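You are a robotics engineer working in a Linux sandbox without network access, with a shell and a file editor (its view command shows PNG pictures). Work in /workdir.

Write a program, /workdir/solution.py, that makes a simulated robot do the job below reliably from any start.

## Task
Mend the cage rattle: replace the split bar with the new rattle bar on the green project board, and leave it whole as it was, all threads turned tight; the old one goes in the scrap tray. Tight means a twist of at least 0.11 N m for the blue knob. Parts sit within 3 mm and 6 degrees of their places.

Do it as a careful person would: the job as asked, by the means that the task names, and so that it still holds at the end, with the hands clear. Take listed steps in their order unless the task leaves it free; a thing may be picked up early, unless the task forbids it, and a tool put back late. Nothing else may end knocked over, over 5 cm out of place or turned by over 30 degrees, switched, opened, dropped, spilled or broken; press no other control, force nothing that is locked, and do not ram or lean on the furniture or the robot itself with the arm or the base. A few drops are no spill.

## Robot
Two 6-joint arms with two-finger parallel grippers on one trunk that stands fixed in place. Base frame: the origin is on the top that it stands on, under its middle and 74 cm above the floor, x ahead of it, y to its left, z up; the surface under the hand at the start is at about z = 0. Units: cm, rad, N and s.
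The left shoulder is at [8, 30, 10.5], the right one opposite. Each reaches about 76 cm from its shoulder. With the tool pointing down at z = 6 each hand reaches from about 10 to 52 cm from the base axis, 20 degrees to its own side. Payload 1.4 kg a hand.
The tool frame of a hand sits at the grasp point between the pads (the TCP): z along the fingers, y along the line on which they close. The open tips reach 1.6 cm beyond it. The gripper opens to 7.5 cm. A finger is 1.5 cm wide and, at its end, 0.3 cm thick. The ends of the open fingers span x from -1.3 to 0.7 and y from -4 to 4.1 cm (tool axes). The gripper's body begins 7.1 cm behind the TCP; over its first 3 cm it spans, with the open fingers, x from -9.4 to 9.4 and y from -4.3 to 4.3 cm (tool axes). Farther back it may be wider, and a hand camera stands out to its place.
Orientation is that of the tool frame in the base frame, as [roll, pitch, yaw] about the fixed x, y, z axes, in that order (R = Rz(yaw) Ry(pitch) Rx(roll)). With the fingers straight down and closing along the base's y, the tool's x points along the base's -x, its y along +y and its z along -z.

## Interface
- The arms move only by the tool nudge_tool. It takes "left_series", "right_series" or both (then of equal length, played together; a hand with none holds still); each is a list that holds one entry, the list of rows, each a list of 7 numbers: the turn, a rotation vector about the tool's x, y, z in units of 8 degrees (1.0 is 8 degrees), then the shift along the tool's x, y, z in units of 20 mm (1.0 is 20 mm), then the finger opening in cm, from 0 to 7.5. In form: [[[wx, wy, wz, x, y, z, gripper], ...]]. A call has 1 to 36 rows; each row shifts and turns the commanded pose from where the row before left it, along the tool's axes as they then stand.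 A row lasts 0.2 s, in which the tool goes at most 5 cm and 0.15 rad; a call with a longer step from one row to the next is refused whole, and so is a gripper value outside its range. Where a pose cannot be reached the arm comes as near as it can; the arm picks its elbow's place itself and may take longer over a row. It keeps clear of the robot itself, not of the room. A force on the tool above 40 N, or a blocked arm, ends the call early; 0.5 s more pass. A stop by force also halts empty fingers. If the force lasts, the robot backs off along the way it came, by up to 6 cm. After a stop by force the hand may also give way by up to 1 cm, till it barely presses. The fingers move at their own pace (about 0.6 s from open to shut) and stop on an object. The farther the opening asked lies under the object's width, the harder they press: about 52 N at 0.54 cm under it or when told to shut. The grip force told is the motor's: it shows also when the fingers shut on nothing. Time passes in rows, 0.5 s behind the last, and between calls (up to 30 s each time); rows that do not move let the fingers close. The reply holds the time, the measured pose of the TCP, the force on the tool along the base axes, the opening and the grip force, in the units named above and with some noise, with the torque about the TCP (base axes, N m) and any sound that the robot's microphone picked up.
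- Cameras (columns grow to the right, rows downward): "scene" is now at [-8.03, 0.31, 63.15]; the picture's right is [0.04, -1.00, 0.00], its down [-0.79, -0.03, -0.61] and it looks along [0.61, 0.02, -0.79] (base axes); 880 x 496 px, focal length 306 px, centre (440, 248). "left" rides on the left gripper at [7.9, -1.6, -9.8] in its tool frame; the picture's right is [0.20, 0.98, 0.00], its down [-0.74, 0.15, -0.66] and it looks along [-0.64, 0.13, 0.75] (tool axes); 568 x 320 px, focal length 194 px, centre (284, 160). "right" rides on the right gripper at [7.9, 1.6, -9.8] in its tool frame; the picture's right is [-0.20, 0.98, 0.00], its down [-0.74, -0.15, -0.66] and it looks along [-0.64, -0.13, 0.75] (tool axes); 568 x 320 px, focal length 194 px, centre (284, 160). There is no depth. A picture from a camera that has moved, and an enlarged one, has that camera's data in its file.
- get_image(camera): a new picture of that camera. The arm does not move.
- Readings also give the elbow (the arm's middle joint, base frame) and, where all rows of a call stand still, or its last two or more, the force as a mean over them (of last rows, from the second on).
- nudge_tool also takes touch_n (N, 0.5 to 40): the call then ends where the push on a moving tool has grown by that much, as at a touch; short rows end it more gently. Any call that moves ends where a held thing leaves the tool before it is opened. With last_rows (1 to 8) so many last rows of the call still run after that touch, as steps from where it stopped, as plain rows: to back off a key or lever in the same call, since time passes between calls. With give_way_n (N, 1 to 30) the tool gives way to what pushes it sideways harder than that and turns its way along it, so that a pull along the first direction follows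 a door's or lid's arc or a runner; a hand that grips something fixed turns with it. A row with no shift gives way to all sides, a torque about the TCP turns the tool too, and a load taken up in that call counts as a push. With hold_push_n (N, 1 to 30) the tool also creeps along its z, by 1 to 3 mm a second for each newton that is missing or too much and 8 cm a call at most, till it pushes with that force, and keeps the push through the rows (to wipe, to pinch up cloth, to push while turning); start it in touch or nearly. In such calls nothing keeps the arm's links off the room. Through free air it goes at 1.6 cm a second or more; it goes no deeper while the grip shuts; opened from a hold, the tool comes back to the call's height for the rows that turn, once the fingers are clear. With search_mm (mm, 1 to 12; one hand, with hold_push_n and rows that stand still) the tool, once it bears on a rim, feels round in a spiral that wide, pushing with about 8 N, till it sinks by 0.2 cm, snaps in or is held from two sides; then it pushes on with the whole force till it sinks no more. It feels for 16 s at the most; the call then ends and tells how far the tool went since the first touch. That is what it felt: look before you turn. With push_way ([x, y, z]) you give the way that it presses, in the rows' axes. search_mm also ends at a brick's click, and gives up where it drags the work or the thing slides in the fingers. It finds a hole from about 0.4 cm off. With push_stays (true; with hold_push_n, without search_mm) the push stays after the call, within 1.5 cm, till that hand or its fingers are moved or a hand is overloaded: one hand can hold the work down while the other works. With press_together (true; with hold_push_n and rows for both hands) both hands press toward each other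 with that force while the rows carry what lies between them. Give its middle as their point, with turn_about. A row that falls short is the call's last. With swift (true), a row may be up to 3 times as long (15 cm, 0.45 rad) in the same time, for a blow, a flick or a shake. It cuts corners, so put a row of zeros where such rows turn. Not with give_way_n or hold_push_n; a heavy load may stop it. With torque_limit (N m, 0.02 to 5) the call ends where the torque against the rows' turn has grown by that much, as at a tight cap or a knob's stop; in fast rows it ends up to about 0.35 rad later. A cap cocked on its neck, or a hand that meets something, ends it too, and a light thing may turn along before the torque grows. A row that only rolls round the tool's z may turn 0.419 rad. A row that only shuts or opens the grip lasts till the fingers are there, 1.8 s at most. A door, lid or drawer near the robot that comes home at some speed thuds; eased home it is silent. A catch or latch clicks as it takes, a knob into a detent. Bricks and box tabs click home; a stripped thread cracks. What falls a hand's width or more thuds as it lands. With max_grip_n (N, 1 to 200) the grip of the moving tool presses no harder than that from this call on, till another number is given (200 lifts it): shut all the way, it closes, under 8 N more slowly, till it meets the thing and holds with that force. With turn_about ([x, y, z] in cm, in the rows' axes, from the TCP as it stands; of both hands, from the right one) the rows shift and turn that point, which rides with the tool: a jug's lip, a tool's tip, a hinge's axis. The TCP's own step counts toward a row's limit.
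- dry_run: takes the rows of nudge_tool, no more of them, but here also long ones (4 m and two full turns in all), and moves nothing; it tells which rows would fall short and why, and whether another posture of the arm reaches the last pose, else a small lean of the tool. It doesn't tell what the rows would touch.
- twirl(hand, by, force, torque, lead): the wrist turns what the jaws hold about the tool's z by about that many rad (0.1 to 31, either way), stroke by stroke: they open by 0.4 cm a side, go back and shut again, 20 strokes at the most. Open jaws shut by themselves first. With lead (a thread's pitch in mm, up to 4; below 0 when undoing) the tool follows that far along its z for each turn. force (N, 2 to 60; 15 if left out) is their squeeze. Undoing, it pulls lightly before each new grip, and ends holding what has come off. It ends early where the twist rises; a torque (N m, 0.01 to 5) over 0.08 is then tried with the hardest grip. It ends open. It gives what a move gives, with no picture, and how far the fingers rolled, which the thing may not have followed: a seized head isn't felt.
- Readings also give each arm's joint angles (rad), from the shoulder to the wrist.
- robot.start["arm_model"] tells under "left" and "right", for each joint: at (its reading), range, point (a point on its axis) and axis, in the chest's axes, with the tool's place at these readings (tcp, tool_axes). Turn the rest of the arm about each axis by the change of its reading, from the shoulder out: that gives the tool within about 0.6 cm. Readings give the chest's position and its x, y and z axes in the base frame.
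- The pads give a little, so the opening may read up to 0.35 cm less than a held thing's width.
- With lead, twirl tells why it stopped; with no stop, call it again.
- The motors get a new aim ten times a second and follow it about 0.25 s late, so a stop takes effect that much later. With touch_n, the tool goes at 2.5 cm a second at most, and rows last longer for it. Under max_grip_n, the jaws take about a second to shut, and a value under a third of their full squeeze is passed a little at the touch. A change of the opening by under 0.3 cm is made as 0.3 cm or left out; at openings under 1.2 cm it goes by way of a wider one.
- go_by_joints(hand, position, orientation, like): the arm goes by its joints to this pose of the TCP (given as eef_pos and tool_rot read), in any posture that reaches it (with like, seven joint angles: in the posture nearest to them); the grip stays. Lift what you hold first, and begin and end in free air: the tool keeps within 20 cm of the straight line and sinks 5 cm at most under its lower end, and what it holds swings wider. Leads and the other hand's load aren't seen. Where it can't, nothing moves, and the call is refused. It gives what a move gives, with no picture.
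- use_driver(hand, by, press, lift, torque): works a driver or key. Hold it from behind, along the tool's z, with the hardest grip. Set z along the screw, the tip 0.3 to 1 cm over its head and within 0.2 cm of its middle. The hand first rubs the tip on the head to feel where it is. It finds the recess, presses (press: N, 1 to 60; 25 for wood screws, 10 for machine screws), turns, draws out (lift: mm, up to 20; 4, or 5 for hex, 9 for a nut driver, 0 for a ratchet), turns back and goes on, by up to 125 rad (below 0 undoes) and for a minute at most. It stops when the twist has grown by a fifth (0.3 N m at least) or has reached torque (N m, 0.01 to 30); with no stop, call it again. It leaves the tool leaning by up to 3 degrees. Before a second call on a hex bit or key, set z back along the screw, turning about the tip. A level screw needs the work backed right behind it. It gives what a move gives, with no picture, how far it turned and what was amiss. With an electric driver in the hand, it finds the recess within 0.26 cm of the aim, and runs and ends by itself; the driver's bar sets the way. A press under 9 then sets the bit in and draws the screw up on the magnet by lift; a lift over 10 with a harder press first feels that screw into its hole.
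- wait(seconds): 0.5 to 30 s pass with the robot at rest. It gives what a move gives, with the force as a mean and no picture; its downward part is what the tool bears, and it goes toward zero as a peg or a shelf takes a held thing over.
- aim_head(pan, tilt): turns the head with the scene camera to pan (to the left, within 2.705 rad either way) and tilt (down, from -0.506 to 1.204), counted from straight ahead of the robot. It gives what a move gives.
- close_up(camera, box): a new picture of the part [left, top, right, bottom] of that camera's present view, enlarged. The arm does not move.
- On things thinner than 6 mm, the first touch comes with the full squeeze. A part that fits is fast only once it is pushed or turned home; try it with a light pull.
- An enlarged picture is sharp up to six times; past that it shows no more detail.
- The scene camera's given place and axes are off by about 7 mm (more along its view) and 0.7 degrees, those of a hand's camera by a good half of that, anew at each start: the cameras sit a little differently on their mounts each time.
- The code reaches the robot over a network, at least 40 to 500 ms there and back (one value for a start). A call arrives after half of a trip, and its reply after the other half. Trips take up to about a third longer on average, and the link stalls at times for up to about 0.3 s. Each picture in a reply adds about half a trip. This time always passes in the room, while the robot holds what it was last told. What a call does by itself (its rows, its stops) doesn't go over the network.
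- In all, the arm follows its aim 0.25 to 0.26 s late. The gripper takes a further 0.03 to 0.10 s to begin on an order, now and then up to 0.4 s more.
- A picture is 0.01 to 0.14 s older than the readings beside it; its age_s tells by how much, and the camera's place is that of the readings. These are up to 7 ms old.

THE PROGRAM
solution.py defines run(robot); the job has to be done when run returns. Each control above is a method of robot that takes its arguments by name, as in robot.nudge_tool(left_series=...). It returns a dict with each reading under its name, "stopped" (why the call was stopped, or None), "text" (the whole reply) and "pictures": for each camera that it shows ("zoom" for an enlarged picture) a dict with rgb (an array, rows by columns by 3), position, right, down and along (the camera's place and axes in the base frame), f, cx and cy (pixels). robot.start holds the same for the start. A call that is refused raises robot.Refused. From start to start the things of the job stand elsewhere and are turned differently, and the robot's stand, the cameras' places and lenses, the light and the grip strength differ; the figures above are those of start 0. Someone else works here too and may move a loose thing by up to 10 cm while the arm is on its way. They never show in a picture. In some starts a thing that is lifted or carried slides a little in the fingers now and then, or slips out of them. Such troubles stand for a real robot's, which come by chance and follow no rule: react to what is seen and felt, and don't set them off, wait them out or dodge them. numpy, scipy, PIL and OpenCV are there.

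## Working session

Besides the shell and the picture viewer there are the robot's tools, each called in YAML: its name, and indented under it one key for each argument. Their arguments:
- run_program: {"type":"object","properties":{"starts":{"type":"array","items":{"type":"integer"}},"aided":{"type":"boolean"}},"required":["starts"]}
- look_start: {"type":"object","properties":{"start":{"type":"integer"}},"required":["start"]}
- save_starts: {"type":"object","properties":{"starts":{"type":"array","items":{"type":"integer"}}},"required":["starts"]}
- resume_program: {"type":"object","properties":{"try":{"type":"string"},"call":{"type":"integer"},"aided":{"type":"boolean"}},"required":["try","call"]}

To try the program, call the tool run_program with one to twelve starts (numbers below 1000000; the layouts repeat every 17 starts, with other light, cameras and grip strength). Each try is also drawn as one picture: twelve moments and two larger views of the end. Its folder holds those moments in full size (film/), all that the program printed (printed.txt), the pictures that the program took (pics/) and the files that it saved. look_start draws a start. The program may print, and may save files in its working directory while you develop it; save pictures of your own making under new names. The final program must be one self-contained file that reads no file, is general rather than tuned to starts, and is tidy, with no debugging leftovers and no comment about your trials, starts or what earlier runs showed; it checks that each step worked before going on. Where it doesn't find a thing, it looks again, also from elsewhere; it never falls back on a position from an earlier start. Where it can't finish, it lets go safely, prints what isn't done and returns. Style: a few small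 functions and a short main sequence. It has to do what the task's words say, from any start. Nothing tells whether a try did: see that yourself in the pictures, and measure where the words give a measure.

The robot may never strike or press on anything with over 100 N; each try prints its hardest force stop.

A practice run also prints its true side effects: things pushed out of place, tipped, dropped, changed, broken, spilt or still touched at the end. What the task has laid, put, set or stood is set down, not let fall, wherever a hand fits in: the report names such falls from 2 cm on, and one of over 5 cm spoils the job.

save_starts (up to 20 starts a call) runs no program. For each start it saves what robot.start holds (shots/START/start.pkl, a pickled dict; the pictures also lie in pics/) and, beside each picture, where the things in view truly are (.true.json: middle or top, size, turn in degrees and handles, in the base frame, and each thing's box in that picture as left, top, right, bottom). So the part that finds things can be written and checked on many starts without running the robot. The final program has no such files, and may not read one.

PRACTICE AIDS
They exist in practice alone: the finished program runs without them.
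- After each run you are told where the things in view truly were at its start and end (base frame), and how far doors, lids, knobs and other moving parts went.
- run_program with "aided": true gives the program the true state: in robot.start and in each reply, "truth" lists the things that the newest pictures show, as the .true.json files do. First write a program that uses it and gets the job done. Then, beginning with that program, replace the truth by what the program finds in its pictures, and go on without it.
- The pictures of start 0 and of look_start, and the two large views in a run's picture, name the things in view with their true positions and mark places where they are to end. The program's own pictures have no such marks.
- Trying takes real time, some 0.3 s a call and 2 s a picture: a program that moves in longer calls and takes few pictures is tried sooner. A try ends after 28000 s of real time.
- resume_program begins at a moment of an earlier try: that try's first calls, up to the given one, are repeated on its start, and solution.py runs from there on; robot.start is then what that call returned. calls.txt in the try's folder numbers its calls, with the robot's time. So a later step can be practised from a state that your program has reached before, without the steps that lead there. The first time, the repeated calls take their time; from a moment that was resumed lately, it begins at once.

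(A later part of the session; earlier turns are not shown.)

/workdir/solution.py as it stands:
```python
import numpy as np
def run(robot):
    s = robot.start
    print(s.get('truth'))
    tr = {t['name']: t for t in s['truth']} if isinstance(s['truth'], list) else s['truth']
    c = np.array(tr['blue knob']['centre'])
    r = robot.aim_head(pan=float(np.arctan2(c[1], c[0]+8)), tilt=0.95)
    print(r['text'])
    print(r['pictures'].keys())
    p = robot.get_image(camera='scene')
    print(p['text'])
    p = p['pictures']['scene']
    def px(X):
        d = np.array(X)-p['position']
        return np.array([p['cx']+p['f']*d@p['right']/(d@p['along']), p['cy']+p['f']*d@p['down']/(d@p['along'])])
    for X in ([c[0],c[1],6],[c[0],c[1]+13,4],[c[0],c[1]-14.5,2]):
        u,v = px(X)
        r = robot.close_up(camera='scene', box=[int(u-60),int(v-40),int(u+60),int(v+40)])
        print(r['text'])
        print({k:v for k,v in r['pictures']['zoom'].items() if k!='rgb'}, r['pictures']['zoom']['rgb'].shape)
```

View /workdir/runs/003_start11/pics/003_zoom.png

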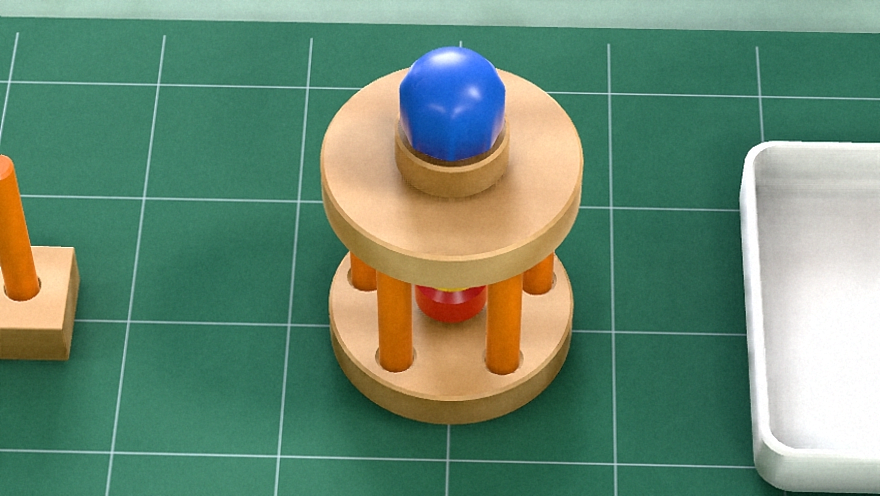

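View /workdir/runs/003_start11/pics/004_zoom.png

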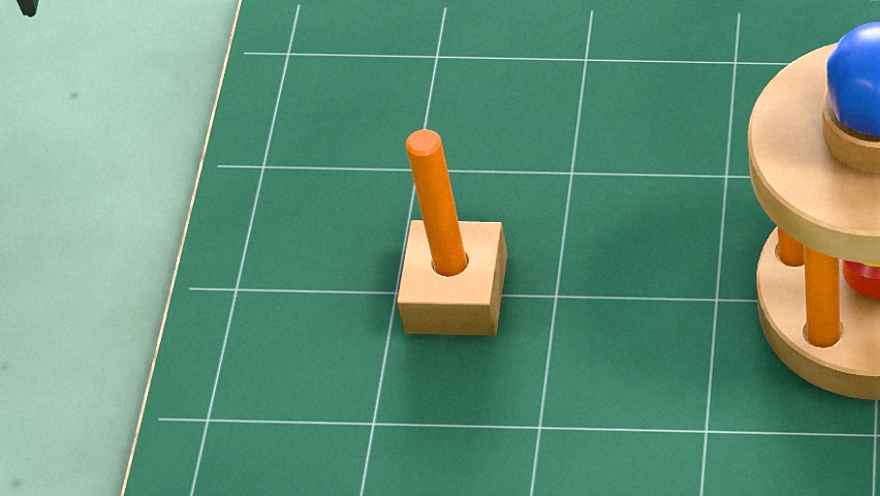

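View /workdir/runs/003_start11/film.png

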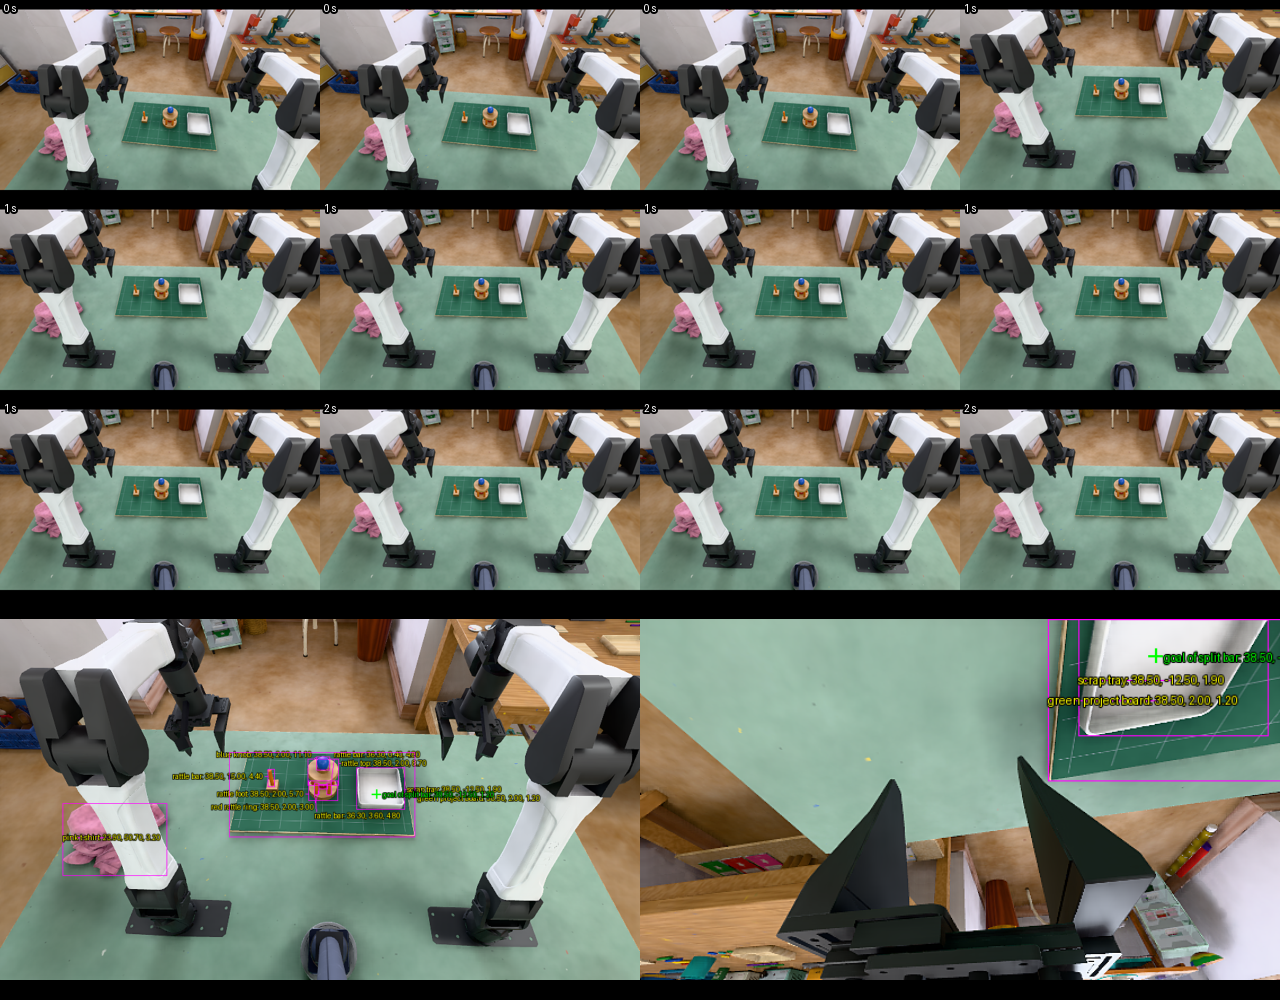

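```bash
mkdir -p /workdir/dev && cd /workdir/dev && cat > kin.py <<'EOF'
import numpy as np, pickle
from scipy.spatial.transform import Rotation as Rot
from scipy.optimize import least_squares
S=pickle.load(open('/workdir/shots/0/start.pkl','rb'))
def fk(hand,q,S=S,pts=False):
    m=S['arm_model'][hand]
    R=np.eye(3);t=np.zeros(3);P=[]
    for qi,a,p,ax in zip(q,m['at'],m['point'],m['axis']):
        ax=np.array(ax);p=np.array(p)
        P.append(R@p+t+S['chest position'])
        if np.linalg.norm(ax)<.5: continue
        Ri=Rot.from_rotvec(ax/np.linalg.norm(ax)*(qi-a)).as_matrix()
        t=t+R@(p-Ri@p);R=R@Ri
    pos=R@np.array(m['tcp'])+t+S['chest position']; RR=R@np.array(m['tool_axes']).T
    return (pos,RR,P) if pts else (pos,RR)
def ik(hand,p,R,q0=None):
    m=S['arm_model'][hand]
    idx=[0,1,3,4,5,6]
    rg=np.array(m['range'])[idx]
    q0=np.array(m['at'] if q0 is None else q0)
    def f(x):
        q=np.zeros(7);q[idx]=x
        a,b=fk(hand,q)
        return np.r_[a-p,20*Rot.from_matrix(b@R.T).as_rotvec()]
    r=least_squares(f,np.clip(q0[idx],rg[:,0]+1e-3,rg[:,1]-1e-3),bounds=(rg[:,0],rg[:,1]))
    q=np.zeros(7);q[idx]=r.x
    return q,np.linalg.norm(r.fun)
def down(yaw): return Rot.from_euler('z',yaw).as_matrix()@np.diag([-1.,1,-1])
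if __name__=='__main__':
    for r in (25,30,35,40,45,50,55):
        print(r,[ (z,round(ik('left',np.array([6+r,30,z]),down(0))[0][4],2),round(ik('left',np.array([6+r,30,z]),down(0))[1],1)) for z in (3,8,12,15,18,21,24,28)])
EOF
python3 kin.py | sed 's/np.float64//g'
```

```text
25 [(3, (0.94), (0.0)), (8, (1.14), (0.0)), (12, (1.3), (0.0)), (15, (1.42), (0.0)), (18, (1.54), (0.1)), (21, (1.54), (2.1)), (24, (1.54), (4.1)), (28, (1.54), (6.7))]
30 [(3, (0.99), (0.0)), (8, (1.18), (0.0)), (12, (1.34), (0.0)), (15, (1.46), (0.0)), (18, (1.54), (0.7)), (21, (1.54), (2.5)), (24, (1.54), (4.3)), (28, (1.54), (6.8))]
35 [(3, (1.07), (0.0)), (8, (1.26), (0.0)), (12, (1.42), (0.0)), (15, (1.54), (0.1)), (18, (1.54), (1.7)), (21, (1.54), (3.4)), (24, (1.54), (5.1)), (28, (1.54), (7.3))]
40 [(3, (1.2), (0.0)), (8, (1.39), (0.0)), (12, (1.54), (0.4)), (15, (1.54), (1.7)), (18, (1.54), (3.2)), (21, (1.54), (4.7)), (24, (1.54), (6.2)), (28, (1.54), (8.3))]
45 [(3, (1.43), (0.0)), (8, (1.54), (1.0)), (12, (1.54), (2.4)), (15, (1.54), (3.6)), (18, (1.54), (4.9)), (21, (1.54), (6.3)), (24, (1.54), (7.7)), (28, (1.54), (9.7))]
50 [(3, (1.54), (2.3)), (8, (1.54), (3.6)), (12, (1.54), (4.8)), (15, (1.54), (5.9)), (18, (1.54), (7.1)), (21, (1.54), (8.3)), (24, (1.54), (9.6)), (28, (1.54), (11.5))]
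55 [(3, (1.44), (5.4)), (8, (1.49), (6.5)), (12, (1.52), (7.6)), (15, (1.53), (8.6)), (18, (1.54), (9.6)), (21, (1.54), (10.7)), (24, (1.54), (11.9)), (28, (1.54), (13.7))]
```

```bash
cd /workdir/dev && cat > lib0.py <<'EOF'
import numpy as np, cv2
from scipy.spatial.transform import Rotation as Rot
from scipy.optimize import least_squares
np.set_printoptions(precision=2, suppress=True, linewidth=200)
UP=np.array([0,0,1.])
def rotz(a): return Rot.from_euler('z',a).as_matrix()
def rv(v): return Rot.from_rotvec(v).as_matrix()
def logr(R): return Rot.from_matrix(R).as_rotvec()
def down(yaw,tilt=0.): return rotz(yaw)@rv([0,-tilt,0])@np.diag([-1.,1,-1])
def proj(p,X):
    d=np.asarray(X,float)-p['position']
    z=d@p['along']
    return np.stack([p['cx']+p['f']*(d@p['right'])/z,p['cy']+p['f']*(d@p['down'])/z],-1)
class Arm:
    def __init__(s,robot,hand,model=None):
        s.robot=robot;s.hand=hand;s.r=robot.start;s.grip=s.r[hand+'_grip_width']
        s.model=(model or robot.start['arm_model'])[hand]
        s.base=np.array([6,30 if hand=='left' else -30,0.])
        if s.r[hand+'_finger_force']>3: s.grip=0
    def get(s,k): return np.array(s.r[s.hand+'_'+k],float)
    @property
    def p(s): return s.get('eef_pos')
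    @property
    def R(s): return Rot.from_euler('xyz',s.get('tool_rot')).as_matrix()
    def az(s,X): return np.arctan2(X[1]-s.base[1],X[0]-s.base[0])
    def take(s,r,tag=''):
        if s.hand+'_eef_pos' in r: s.r=r
        extra=[l for l in r['text'].split('\n') if not l.startswith(('left_','right_','chest','head','t:'))]
        print(tag,s.hand,'t',r.get('t'),'p',s.p,'z',s.R[:,2],'F',s.get('contact_force'),'M',s.get('moment'),'w',s.get('grip_width'),s.get('finger_force'),'q',s.get('joint angles'),r['stopped'],extra)
        return r
    def rows(s,rows,tag='',**k):
        return s.take(s.robot.nudge_tool(**{s.hand+'_series':[[[float(x) for x in r] for r in rows]]},**k),tag)
    def plan(s,p,R,step=2.5,astep=0.12,p0=None,R0=None):
        p0=s.p if p0 is None else p0;R0=s.R if R0 is None else R0
        w=logr(R0.T@R);d=np.asarray(p)-p0
        n=int(max(1,np.ceil(np.linalg.norm(d)/step),np.ceil(np.linalg.norm(w)/astep)))
        return [[*(w/n/np.radians(8)),*((R0@rv(w*i/n)).T@d/n/2),s.grip] for i in range(n)]
    def go(s,p,R=None,step=2.5,grip=None,tag='go',**k):
        if grip is not None: s.grip=grip
        rows=s.plan(p,s.R if R is None else R,step)
        for i in range(0,len(rows),36):
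            r=s.rows(rows[i:i+36],tag,**k)
            if r['stopped']: break
        return r
    def by(s,d,**k): return s.go(s.p+np.array(d),**k)
    def fingers(s,w,n=1,**k):
        s.grip=w
        return s.rows([[0]*6+[w]]*n,'fingers',**k)
def zoom(robot,cam,pic,X,half):
    u,v=proj(pic,X);H,W=pic['rgb'].shape[:2]
    hw=half;hh=half*H/W
    u=np.clip(u,hw,W-hw);v=np.clip(v,hh,H-hh)
    return robot.close_up(camera=cam,box=[int(u-hw),int(v-hh),int(u+hw),int(v+hh)])['pictures']['zoom']
def truth(r):
    for t in r.get('truth',[]):
        if t['name'] in('pink t-shirt','rattle scrap'): continue
        print('    ',t['name'],t.get('centre'),t.get('yaw'),t.get('tilt'),t.get('foot_top_z'))
EOF
cat > e1.py <<'EOF'
def run(robot):
    L=Arm(robot,'left')
    c=np.array([t for t in robot.start['truth'] if t['name']=='blue knob'][0]['centre'])
    for i in range(2):
        r=L.fingers(7.5)
    print(r['pictures'].keys())
    r=L.by([0,0,2]); r=L.by([0,0,-2]); r=L.by([0.2,0,0]); r=L.by([0.2,0,0]); r=L.by([0.2,0,0]);r=L.by([-0.2,0,0]);r=L.by([-0.2,0,0]);r=L.by([-0.2,0,0])
    for p,yaw,tilt in (([c[0]+8,c[1]+20,14],-1.6,0.1),([c[0]+12,c[1]+10,8],-2.1,0.2)):
        R=rv(np.cross(L.base-np.array(p),-UP)*-0.0)@down(yaw,tilt)
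        a=L.az(p); R=rv(0.3*np.array([np.sin(a),-np.cos(a),0]))@R
        r=L.go(p,R)
        print(p,R[:,2])
        pic=robot.get_image(camera='left')['pictures']['left']
        zoom(robot,'left',pic,c-[0,0,6],70)
        zoom(robot,'left',pic,c-[-2.7,0,6],45)
EOF
cat lib0.py e1.py > ../solution.py
```

```text
(no output)
```

run_program:
  starts: [0]
  aided: true

```text
start 0: the program ran to its end; ended at 14 s after 18 calls; force stops 0; side effects: none; picture: runs/004_start0/film.png
truly, at the start (base frame, cm): rattle bar middle [26.3, 3.6, 4.8], turned 90.0 degrees; rattle bar middle [26.3, 0.4, 4.8], turned 90.0 degrees; rattle bar middle [28.5, 15.0, 4.4], turned 90.0 degrees; rattle top middle [28.5, 2.0, 8.7], turned 90.0 degrees; blue knob middle [28.5, 2.0, 11.1], turned 90.0 degrees; rattle scrap top [28.5, -12.5, 1.2], turned 90.0 degrees; scrap tray middle [28.5, -12.5, 1.9], turned 90.0 degrees; rattle foot middle [28.5, 2.0, 5.7], turned 90.0 degrees; green project board middle [28.5, 2.0, 1.2], turned 90.0 degrees; pink t-shirt middle [13.9, 50.7, 3.2], its own corners (two of the hem, then the upper outer ends) [[24.1, 53.4, 0.2], [15.2, 54.9, 0.1], [6.6, 57.9, 0.3], [17.7, 41.4, 0.1]], the middle of its top edge [4.3, 47.3, 0.9], 23% lying open
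truly, at the end (base frame, cm): red rattle ring middle [28.5, 2.0, 3.0], turned 90.0 degrees; yellow rattle ring middle [28.5, 2.0, 4.5], turned 90.0 degrees; rattle bar middle [29.3, 4.6, 4.8], turned 90.0 degrees; rattle bar middle [26.3, 3.6, 4.8], turned 90.0 degrees; rattle bar middle [26.3, 0.4, 4.8], turned 90.0 degrees; rattle bar middle [29.3, -0.6, 4.8], turned 90.0 degrees; rattle bar middle [28.5, 15.0, 4.4], turned 90.0 degrees; rattle top middle [28.5, 2.0, 8.7], turned 90.0 degrees; blue knob middle [28.5, 2.0, 11.1], turned 90.0 degrees; split bar middle [31.2, 2.0, 4.8], turned 90.0 degrees; rattle scrap top [28.5, -12.5, 1.2], turned 90.0 degrees; rattle foot middle [28.5, 2.0, 5.7], turned 90.0 degrees; green project board middle [28.5, 2.0, 1.2], turned 90.0 degrees; scrap tray middle [28.5, -12.5, 1.9], turned 90.0 degrees
.2  0.3  0.5] M [0.01 0.   0.  ] w 7.5 0.0 q [0.01 0.43 0.   1.27 1.43 1.56 0.01] None ["left joints allow a turn about the tool's z of: [2.094, -2.094]"]
dict_keys([])
go left t 2.4 p [40.31 29.63 14.94] z [ 0.03 -0.01 -1.  ] F [-3.9 -0.4 -1.9] M [-0.01 -0.07  0.  ] w 7.5 0.0 q [0.01 0.44 0.   1.19 1.49 1.56 0.01] None ["left joints allow a turn about the tool's z of: [2.094, -2.094]"]
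go left t 3.2 p [39.47 29.59 12.96] z [-0.01 -0.01 -1.  ] F [ 4.8 -0.5  1.2] M [ 0.02  0.02 -0.04] w 7.5 0.1 q [0.01 0.43 0.   1.28 1.44 1.56 0.01] None ["left joints allow a turn about the tool's z of: [2.094, -2.094]"]
go left t 4.0 p [39.94 29.59 13.  ] z [ 0.   -0.01 -1.  ] F [-4.1 -0.2 -2.9] M [ 0.01 -0.01 -0.04] w 7.5 0.0 q [0.01 0.43 0.   1.27 1.43 1.56 0.01] None ["left joints allow a turn about the tool's z of: [2.094, -2.094]"]
go left t 4.8 p [40.17 29.58 13.08] z [ 0.01 -0.01 -1.  ] F [-4.8 -0.8 -2.3] M [ 0.01 -0.03  0.  ] w 7.5 0.1 q [0.01 0.44 0.   1.26 1.43 1.56 0.01] None ["left joints allow a turn about the tool's z of: [2.094, -2.094]"]
go left t 5.6 p [40.45 29.65 13.01] z [ 0.01 -0.01 -1.  ] F [-5.2 -0.8 -1.2] M [0.   0.01 0.  ] w 7.5 0.0 q [0.   0.45 0.   1.25 1.43 1.56 0.01] None ["left joints allow a turn about the tool's z of: [2.094, -2.094]"]
go left t 6.4 p [40.31 29.61 12.92] z [ 0.01 -0.01 -1.  ] F [3.7 0.5 1.6] M [ 0.01  0.01 -0.01] w 7.5 0.1 q [0.01 0.45 0.   1.25 1.43 1.56 0.01] None ["left joints allow a turn about the tool's z of: [2.094, -2.094]"]
go left t 7.2 p [40.07 29.63 12.86] z [ 0.   -0.01 -1.  ] F [5.2 0.5 0.8] M [ 0.01  0.02 -0.02] w 7.5 0.1 q [0.   0.44 0.   1.26 1.43 1.56 0.01] None ["left joints allow a turn about the tool's z of: [2.094, -2.094]"]
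go left t 7.9 p [39.86 29.61 12.87] z [ 0.   -0.01 -1.  ] F [ 5.8 -0.7  0.9] M [-0.03  0.01  0.06] w 7.5 0.0 q [0.01 0.44 0.   1.28 1.43 1.56 0.01] None ["left joints allow a turn about the tool's z of: [2.094, -2.094]"]
go left t 11.3 p [36.23 22.2  14.02] z [ 0.28 -0.16 -0.95] F [ 3.9 -0.8  3.4] M [0.03 0.   0.02] w 7.5 0.0 q [ 0.36 -0.09  0.    1.87  1.04  1.51 -1.22] None ["left joints allow a turn about the tool's z of: [0.698, -3.491]"]
[np.float64(36.5), np.float64(22.0), 14] [ 0.28 -0.17 -0.94]
go left t 13.5 p [40.29 12.19  8.18] z [ 0.16 -0.3  -0.94] F [-2.5  1.6 -1.2] M [0.05 0.03 0.07] w 7.5 0.2 q [ 0.51  0.17  0.    1.83  0.84  1.39 -1.6 ] None ["left joints allow a turn about the tool's z of: [0.349, -3.84]"]
[np.float64(40.5), np.float64(12.0), 8] [ 0.16 -0.31 -0.94]
```

```bash
cd /workdir && ls runs/004_start0/pics; head -c 6000 runs/004_start0/printed.txt | tail -n +1 | cut -c1-250 | head -5
```

```text
000_left.json
000_left.png
000_right.json
000_right.png
000_scene.json
000_scene.png
014_left.json
014_left.png
015_zoom.json
015_zoom.png
016_zoom.json
016_zoom.png
018_left.json
018_left.png
019_zoom.json
019_zoom.png
020_zoom.json
020_zoom.png
fingers left t 0.8 p [39.95 29.6  13.03] z [ 0.01 -0.01 -1.  ] F [-0.2 -0.2 -0.8] M [-0.02 -0.01 -0.05] w 7.5 0.1 q [0.01 0.43 0.   1.27 1.43 1.56 0.01] None ["left joints allow a turn about the tool's z of: [2.094, -2.094]"]
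fingers left t 1.6 p [39.95 29.6  13.03] z [ 0.01 -0.01 -1.  ] F [-0.2  0.3  0.5] M [0.01 0.   0.  ] w 7.5 0.0 q [0.01 0.43 0.   1.27 1.43 1.56 0.01] None ["left joints allow a turn about the tool's z of: [2.094, -2.094]"]
dict_keys([])
go left t 2.4 p [40.31 29.63 14.94] z [ 0.03 -0.01 -1.  ] F [-3.9 -0.4 -1.9] M [-0.01 -0.07  0.  ] w 7.5 0.0 q [0.01 0.44 0.   1.19 1.49 1.56 0.01] None ["left joints allow a turn about the tool's z of: [2.094, -2.094]"]
go left t 3.2 p [39.47 29.59 12.96] z [-0.01 -0.01 -1.  ] F [ 4.8 -0.5  1.2] M [ 0.02  0.02 -0.04] w 7.5 0.1 q [0.01 0.43 0.   1.28 1.44 1.56 0.01] None ["left joints allow a turn about the tool's z of: [2.094, -2.094]"]
```

```bash
cd /workdir && cat > dev/mont.py <<'EOF'
import sys,cv2,numpy as np
out=sys.argv[1];cols=int(sys.argv[2]);w=int(sys.argv[3])
ims=[]
for f in sys.argv[4:]:
    im=cv2.imread(f);im=cv2.resize(im,(w,int(w*320/568)),interpolation=cv2.INTER_AREA)
    cv2.putText(im,f.split('/')[-1][:-4],(3,14),0,0.45,(0,255,255),1);ims.append(im)
while len(ims)%cols: ims.append(np.zeros_like(ims[0]))
cv2.imwrite(out,np.vstack([np.hstack(ims[i:i+cols]) for i in range(0,len(ims),cols)]))
EOF
python3 dev/mont.py /tmp/m.png 3 568 $(ls runs/004_start0/pics/01*.png)
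```

```text
(no output)
```

View /tmp/m.png

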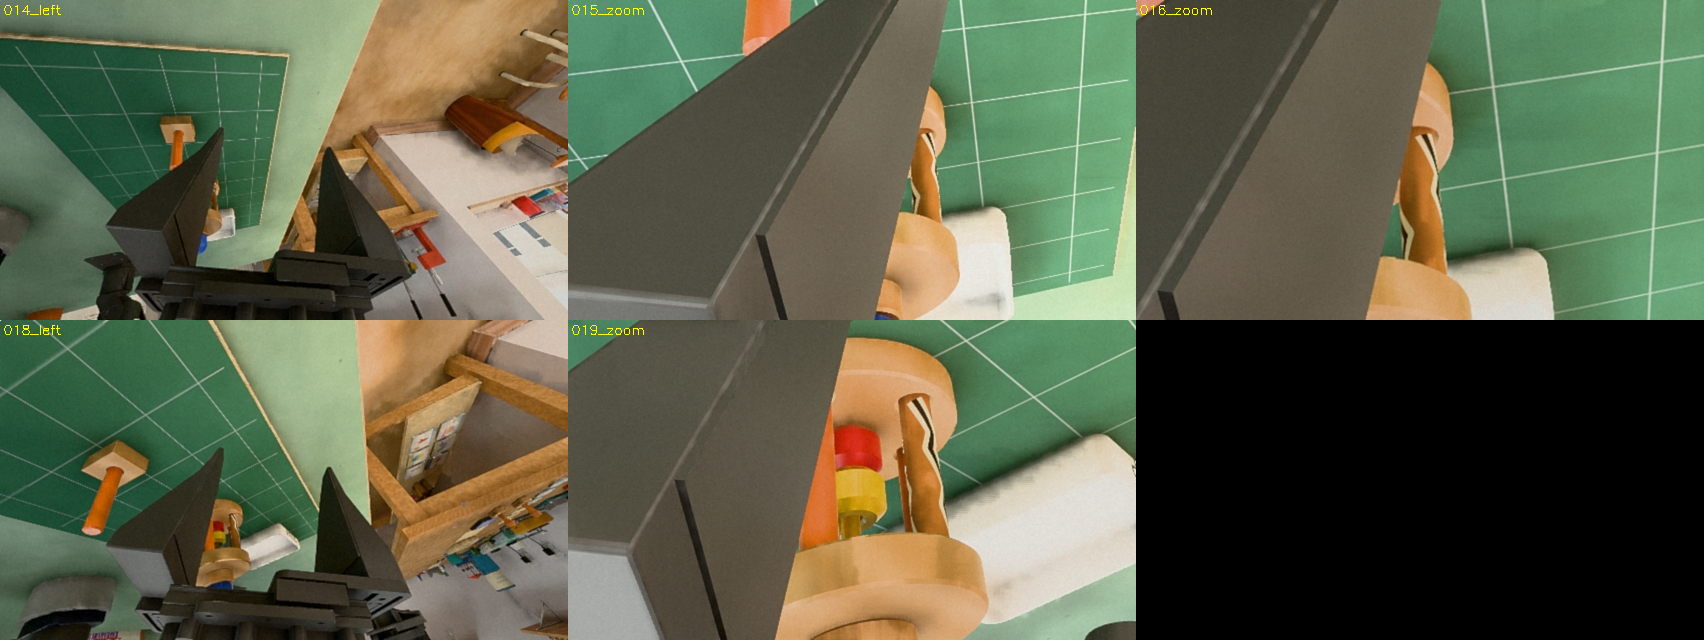

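```bash
cd /workdir/dev && cat > e2.py <<'EOF'
import pickle
def run(robot):
    c=np.array([t for t in robot.start['truth'] if t['name']=='blue knob'][0]['centre'])
    log=[]
    robot.aim_head(pan=float(np.arctan2(c[1], c[0]+8)), tilt=0.95)
    sp=robot.get_image(camera='scene')['pictures']['scene']
    log.append(dict(scene=sp,z=zoom(robot,'scene',sp,[c[0],c[1],1],140)))
    for hand,sg in (('left',1),('right',-1)):
        A=Arm(robot,hand)
        home=A.p,A.R
        for d,yaw,tilt in (([-2,13,15],0,0),([-2,13,15],0.6,0),([-2,13,15],-0.6,0),([-2,13,15],0,0.3),([-2,13,15],0,0),([-4,6,16],0,0.1),([0,0,17],0,0.2),([0,0,17],0.8,0.2),([0,0,17],-0.8,0.2),([0,0,17],0,0.2),([-7,6,16],0,0.1),([-7,6,8],0,0),([-7,6,4],0,0),([-7,6,8],0,0),([-7,6,16],0,0.1)):
            p=np.array([c[0]+d[0],c[1]+sg*d[1],d[2]]);a=A.az(p)
            R=rv(tilt*np.array([np.sin(a),-np.cos(a),0]))@down(a+yaw)
            r=A.go(p,R)
            pic=robot.get_image(camera=hand)['pictures'][hand]
            log.append(dict(hand=hand,p=A.p,R=A.R,q=A.get('joint angles'),pic=pic,cmd=(p,R)))
        A.go(home[0]+[-8,0,2],home[1])
    pickle.dump(dict(log=log,c=c,model=robot.start['arm_model']),open('cal.pkl','wb'))
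EOF
cat lib0.py e2.py > ../solution.py
```

```text
(no output)
```

run_program:
  starts: [0,1]
  aided: true

```text
start 0: the program ran to its end; ended at 63 s after 65 calls; force stops 0; side effects: none; picture: runs/005_start0/film.png
truly, at the start (base frame, cm): rattle bar middle [26.3, 3.6, 4.8], turned 90.0 degrees; rattle bar middle [26.3, 0.4, 4.8], turned 90.0 degrees; rattle bar middle [28.5, 15.0, 4.4], turned 90.0 degrees; rattle top middle [28.5, 2.0, 8.7], turned 90.0 degrees; blue knob middle [28.5, 2.0, 11.1], turned 90.0 degrees; rattle scrap top [28.5, -12.5, 1.2], turned 90.0 degrees; scrap tray middle [28.5, -12.5, 1.9], turned 90.0 degrees; rattle foot middle [28.5, 2.0, 5.7], turned 90.0 degrees; green project board middle [28.5, 2.0, 1.2], turned 90.0 degrees; pink t-shirt middle [13.9, 50.7, 3.2], its own corners (two of the hem, then the upper outer ends) [[24.1, 53.4, 0.2], [15.2, 54.9, 0.1], [6.6, 57.9, 0.3], [17.7, 41.4, 0.1]], the middle of its top edge [4.3, 47.3, 0.9], 23% lying open
truly, at the end (base frame, cm): red rattle ring middle [28.4, 2.1, 3.0], turned 91.0 degrees; rattle bar middle [29.2, 4.8, 4.8], turned 90.0 degrees; rattle bar middle [26.2, 3.8, 4.8], turned 92.0 degrees; rattle bar middle [26.2, 0.6, 4.8], turned 91.0 degrees; rattle bar middle [29.2, -0.3, 4.8], turned 91.0 degrees; rattle bar middle [28.5, 15.0, 4.4], turned 90.0 degrees; rattle top middle [28.4, 2.2, 8.7], turned 89.0 degrees; blue knob middle [28.4, 2.2, 11.1], turned 98.0 degrees; rattle scrap top [28.5, -12.5, 1.2], turned 90.0 degrees; scrap tray middle [28.5, -12.5, 1.9], turned 90.0 degrees; pink t-shirt middle [13.9, 50.7, 3.2], its own corners (two of the hem, then the upper outer ends) [[24.1, 53.4, 0.2], [15.2, 54.9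, 0.1], [6.6, 57.9, 0.3], [17.7, 41.4, 0.1]], the middle of its top edge [4.3, 47.3, 0.9], 23% lying open; rattle foot middle [28.4, 2.2, 5.7], turned 91.0 degrees; green project board middle [28.5, 2.0, 1.2], turned 90.0 degrees
 p [24.12 -4.31 16.02] z [ 0.04  0.07 -1.  ] F [-2.1 -3.1 -2.5] M [ 0.   -0.03  0.04] w 7.5 0.0 q [ 0.95  0.27  0.    1.37  1.42  1.56 -0.01] None ["right joints allow a turn about the tool's z of: [2.094, -2.094]"]
go right t 45.5 p [28.52  2.16 17.19] z [ 0.11  0.17 -0.98] F [-2.4 -3.5 -2.8] M [ 0.   -0.02  0.03] w 7.5 0.0 q [ 0.96  0.5   0.    0.99  1.45  1.56 -0.  ] None ["right joints allow a turn about the tool's z of: [2.094, -2.094]"]
go right t 47.6 p [28.05  1.7  16.65] z [ 0.09  0.14 -0.99] F [3.  3.3 1.9] M [-0.01  0.08 -0.04] w 7.5 0.0 q [ 1.04  0.45  0.    1.1   1.42  1.58 -0.68] None ["right joints allow a turn about the tool's z of: [2.793, -1.222]"]
go right t 51.1 p [28.76  1.79 17.01] z [ 0.13  0.15 -0.98] F [3.2 4.2 2.2] M [-0.01 -0.03  0.07] w 7.5 0.0 q [0.88 0.44 0.   1.09 1.41 1.57 0.66] None ["right joints allow a turn about the tool's z of: [1.396, -2.793]"]
go right t 53.2 p [28.63  2.46 17.35] z [ 0.13  0.18 -0.97] F [-0.1  0.2  1.8] M [ 0.02  0.   -0.04] w 7.5 0.1 q [0.95 0.49 0.   0.99 1.43 1.57 0.06] None ["right joints allow a turn about the tool's z of: [2.094, -2.094]"]
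go right t 54.8 p [21.37 -4.47 15.94] z [ 0.04  0.07 -1.  ] F [1.5 2.6 1.5] M [-0.02  0.   -0.05] w 7.5 0.1 q [ 1.03  0.2   0.    1.45  1.41  1.57 -0.02] None ["right joints allow a turn about the tool's z of: [2.094, -2.094]"]
go right t 56.3 p [21.6  -4.09  8.09] z [-0. -0. -1.] F [-0.2 -0.3  1.6] M [-0.03  0.01 -0.01] w 7.5 0.1 q [ 1.03  0.3   0.    1.66  1.19  1.57 -0.01] None ["right joints allow a turn about the tool's z of: [2.094, -2.094]"]
go right t 57.5 p [22.59 -3.96  4.65] z [ 0.06 -0.   -1.  ] F [-2.6 -2.8 22.3] M [ 1.22 -1.56  0.05] w 7.5 0.0 q [ 1.03  0.32  0.    1.76  1.03  1.62 -0.  ] None ["right joints allow a turn about the tool's z of: [2.094, -2.094]"]
go right t 58.7 p [21.23 -3.57  6.89] z [-0.03  0.02 -1.  ] F [-0.4  0.  -0.8] M [-0.03 -0.02  0.02] w 7.5 0.1 q [ 1.03  0.31  0.    1.68  1.14  1.54 -0.  ] None ["right joints allow a turn about the tool's z of: [2.094, -2.094]"]
go right t 60.2 p [21.42 -3.63 16.16] z [ 0.02  0.1  -1.  ] F [ 0.9 -0.8 -1.2] M [ 0.07  0.02 -0.05] w 7.5 0.2 q [ 1.03  0.22  0.    1.42  1.41  1.54 -0.01] None ["right joints allow a turn about the tool's z of: [2.094, -2.094]"]
go right t 63.3 p [ 31.78 -30.03  15.57] z [ 0.02 -0.   -1.  ] F [-2.9  0.  -2.1] M [ 0.04 -0.01 -0.07] w 7.5 0.2 q [-0.    0.1   0.    1.59  1.43  1.57  0.01] None ["right joints allow a turn about the tool's z of: [2.094, -2.094]"]

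start 1: the program ran to its end; ended at 86 s after 65 calls; force stops 0; side effects: none; picture: runs/005_start1/film.png
truly, at the start (base frame, cm): rattle bar middle [31.3, -1.4, 4.8], turned 90.0 degrees; rattle bar middle [31.3, -4.6, 4.8], turned 90.0 degrees; rattle bar middle [33.5, 10.0, 4.4], turned 90.0 degrees; rattle top middle [33.5, -3.0, 8.7], turned 90.0 degrees; blue knob middle [33.5, -3.0, 11.1], turned 90.0 degrees; rattle scrap top [33.5, -17.5, 1.2], turned 90.0 degrees; scrap tray middle [33.5, -17.5, 1.9], turned 90.0 degrees; pink t-shirt middle [18.9, 45.7, 3.2], its own corners (two of the hem, then the upper outer ends) [[29.1, 48.4, 0.2], [20.2, 49.9, 0.1], [11.6, 52.9, 0.3], [22.7, 36.4, 0.1]], the middle of its top edge [9.3, 42.3, 0.9], 23% lying open; rattle foot middle [33.5, -3.0, 5.7], turned 90.0 degrees; green project board middle [33.5, -3.0, 1.2], turned 90.0 degrees
truly, at the end (base frame, cm): red rattle ring middle [33.5, -3.0, 3.0], turned 90.0 degrees; yellow rattle ring middle [33.5, -3.0, 4.5], turned 90.0 degrees; rattle bar middle [34.4, -0.4, 4.8], turned 90.0 degrees; rattle bar middle [31.3, -1.4, 4.8], turned 90.0 degrees; rattle bar middle [31.3, -4.5, 4.8], turned 90.0 degrees; rattle bar middle [34.3, -5.5, 4.8], turned 90.0 degrees; rattle bar middle [33.5, 10.0, 4.4], turned 90.0 degrees; rattle top middle [33.5, -3.0, 8.7], turned 90.0 degrees; blue knob middle [33.5, -3.0, 11.1], turned 90.0 degrees; split bar middle [36.2, -3.0, 4.8], turned 90.0 degrees; rattle scrap top [33.5, -17.5, 1.2], turned 90.0 degrees; scrap tray middle [33.5, -17.5, 1.9], turned 90.0 degrees; pink t-shirt middle [18.9, 45.7, 3.2], its own corners (two of the hem, then the upper outer ends) [[29.1, 48.4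, 0.2], [20.2, 49.9, 0.1], [11.6, 52.9, 0.3], [22.7, 36.4, 0.1]], the middle of its top edge [9.3, 42.3, 0.9], 23% lying open; rattle foot middle [33.5, -3.0, 5.7], turned 90.0 degrees; green project board middle [33.5, -3.0, 1.2], turned 90.0 degrees
]"]
go right t 58.5 p [28.96 -9.29 16.14] z [ 0.05  0.06 -1.  ] F [-3.4 -2.5 -1.8] M [-0.02 -0.04 -0.01] w 7.49 0.1 q [ 0.73  0.25  0.    1.38  1.43  1.56 -0.01] None ["right joints allow a turn about the tool's z of: [2.094, -2.094]"]
go right t 60.8 p [33.6  -2.97 16.98] z [ 0.14  0.15 -0.98] F [-3.6 -4.1 -2.7] M [0.02 0.   0.02] w 7.49 0.1 q [ 0.77  0.47  0.    1.04  1.42  1.56 -0.01] None ["right joints allow a turn about the tool's z of: [2.094, -2.094]"]
go right t 63.7 p [33.04 -2.99 16.87] z [ 0.12  0.13 -0.98] F [3.5 3.6 2.4] M [0.   0.05 0.  ] w 7.49 0.0 q [ 0.86  0.42  0.    1.13  1.41  1.58 -0.68] None ["right joints allow a turn about the tool's z of: [2.793, -1.222]"]
go right t 68.1 p [33.75 -3.38 16.94] z [ 0.15  0.13 -0.98] F [3.1 3.  2.4] M [-0.04 -0.01  0.04] w 7.49 0.0 q [0.69 0.41 0.   1.13 1.39 1.57 0.66] None ["right joints allow a turn about the tool's z of: [1.396, -2.793]"]
go right t 71.1 p [33.74 -2.57 17.38] z [ 0.16  0.16 -0.97] F [-4.2 -4.6 -4. ] M [ 0.02 -0.05 -0.03] w 7.49 0.1 q [0.77 0.47 0.   1.04 1.41 1.57 0.05] None ["right joints allow a turn about the tool's z of: [2.094, -2.094]"]
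go right t 73.6 p [26.44 -9.27 16.08] z [ 0.06  0.06 -1.  ] F [2.2 2.3 1.7] M [ 0.02  0.01 -0.04] w 7.49 0.1 q [ 0.79  0.17  0.    1.49  1.4   1.57 -0.02] None ["right joints allow a turn about the tool's z of: [2.094, -2.094]"]
go right t 76.0 p [26.34 -9.22  8.21] z [-0.  0. -1.] F [ 0.  -1.1  1.2] M [0.   0.07 0.06] w 7.49 0.1 q [ 0.8   0.25  0.    1.71  1.18  1.57 -0.02] None ["right joints allow a turn about the tool's z of: [2.094, -2.094]"]
go right t 78.0 p [26.16 -9.21  4.95] z [-0.01 -0.01 -1.  ] F [-6.4 -5.9 26.4] M [ 2.   -2.14  0.18] w 7.49 0.1 q [ 0.8   0.29  0.    1.8   1.07  1.57 -0.  ] None ["right joints allow a turn about the tool's z of: [2.094, -2.094]"]
go right t 79.9 p [27.27 -8.39  6.53] z [ 0.02  0.02 -1.  ] F [-1.4 -0.1 -1.5] M [ 0.05 -0.01  0.04] w 7.49 0.1 q [0.79 0.28 0.   1.74 1.09 1.57 0.  ] None ["right joints allow a turn about the tool's z of: [2.094, -2.094]"]
go right t 82.2 p [26.77 -8.88 15.93] z [ 0.07  0.07 -0.99] F [ 0.4  0.4 -1.3] M [ 0.06 -0.02  0.  ] w 7.49 0.1 q [0.79 0.17 0.   1.49 1.38 1.57 0.  ] None ["right joints allow a turn about the tool's z of: [2.094, -2.094]"]
go right t 85.6 p [ 31.53 -29.85  15.5 ] z [ 0.01 -0.01 -1.  ] F [-3.  -0.7 -1.7] M [ 0.03 -0.05 -0.02] w 7.49 0.1 q [0.01 0.1  0.   1.6  1.43 1.58 0.02] None ["right joints allow a turn about the tool's z of: [2.094, -2.094]"]
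```

```bash
cd /workdir && ls runs/005_start0 runs/005_start0/pics | tr '\n' ' ' | cut -c1-600; python3 dev/mont.py /tmp/m.png 4 460 $(ls runs/005_start0/pics/0*_left.png | tail -n 15)  runs/005_start0/pics/003_zoom.png
```

```text
runs/005_start0: cal.pkl calls.txt film film.png pics printed.txt solution.py  runs/005_start0/pics: 000_left.json 000_left.png 000_right.json 000_right.png 000_scene.json 000_scene.png 002_scene.json 002_scene.png 003_zoom.json 003_zoom.png 005_left.json 005_left.png 007_left.json 007_left.png 010_left.json 010_left.png 012_left.json 012_left.png 014_left.json 014_left.png 016_left.json 016_left.png 019_left.json 019_left.png 021_left.json 021_left.png 024_left.json 024_left.png 026_left.json 026_left.png 028_left.json 028_left.png 031_left.json 031_left.png 033_left.json 033_left.png 035_lef
```

View /tmp/m.png

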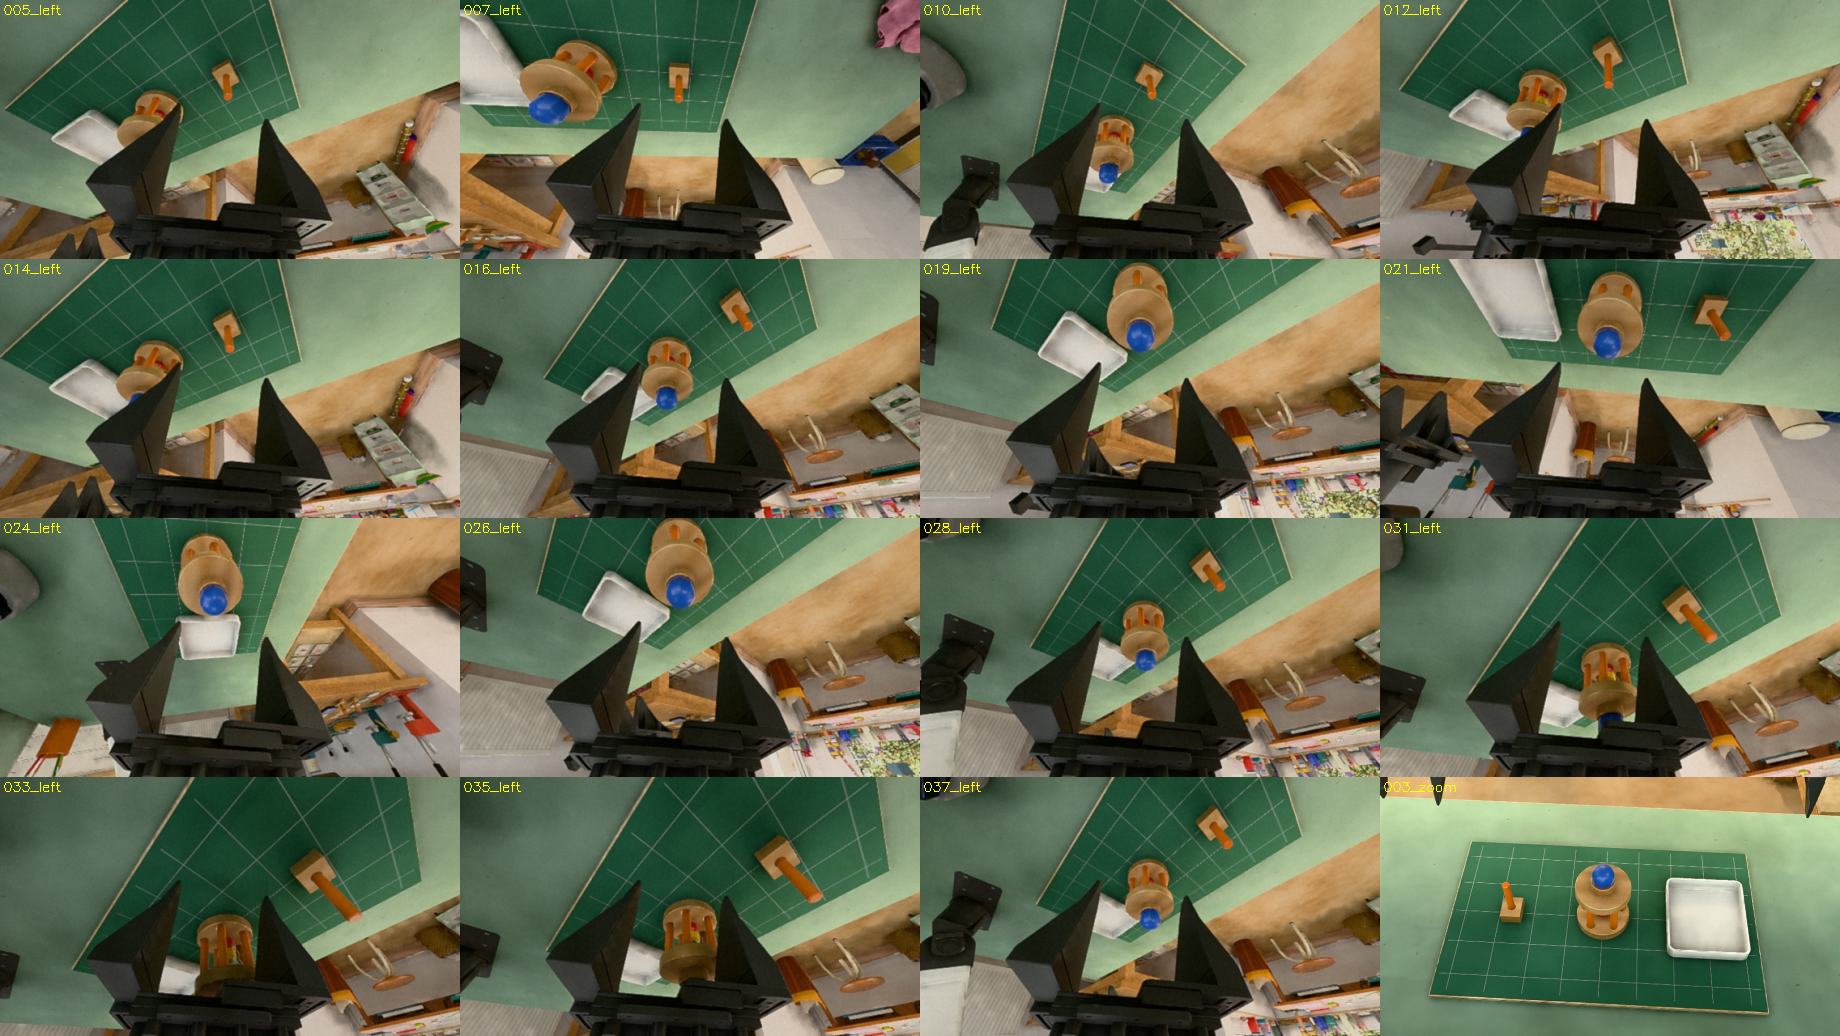

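```bash
cd /workdir/dev && cat > t1.py <<'EOF'
from lib0 import *
import pickle
D=pickle.load(open('../runs/005_start0/cal.pkl','rb'))
c=D['c'];z=D['log'][0]['z']
s=25
xs=np.arange(15*s,-15*s,-1)/s+c[0];ys=np.arange(25*s,-25*s,-1)/s+c[1]
X=np.stack([*np.meshgrid(xs,ys,indexing='ij'),np.full((len(xs),len(ys)),0.8)],-1)
uv=proj(z,X).astype(np.float32)
im=cv2.remap(z['rgb'],uv[...,0]-.5,uv[...,1]-.5,cv2.INTER_LINEAR)
for k in range(-4,5):
    for j in range(-2,3): cv2.circle(im,(25*s+k*5*s,15*s+j*5*s),2,(255,0,0),-1)
cv2.rectangle(im,(3*s,2*s),(47*s,28*s),(255,0,0),1)
cv2.imwrite('/tmp/m.png',im[...,::-1])
EOF
python3 t1.py
```

```text
(no output)
```

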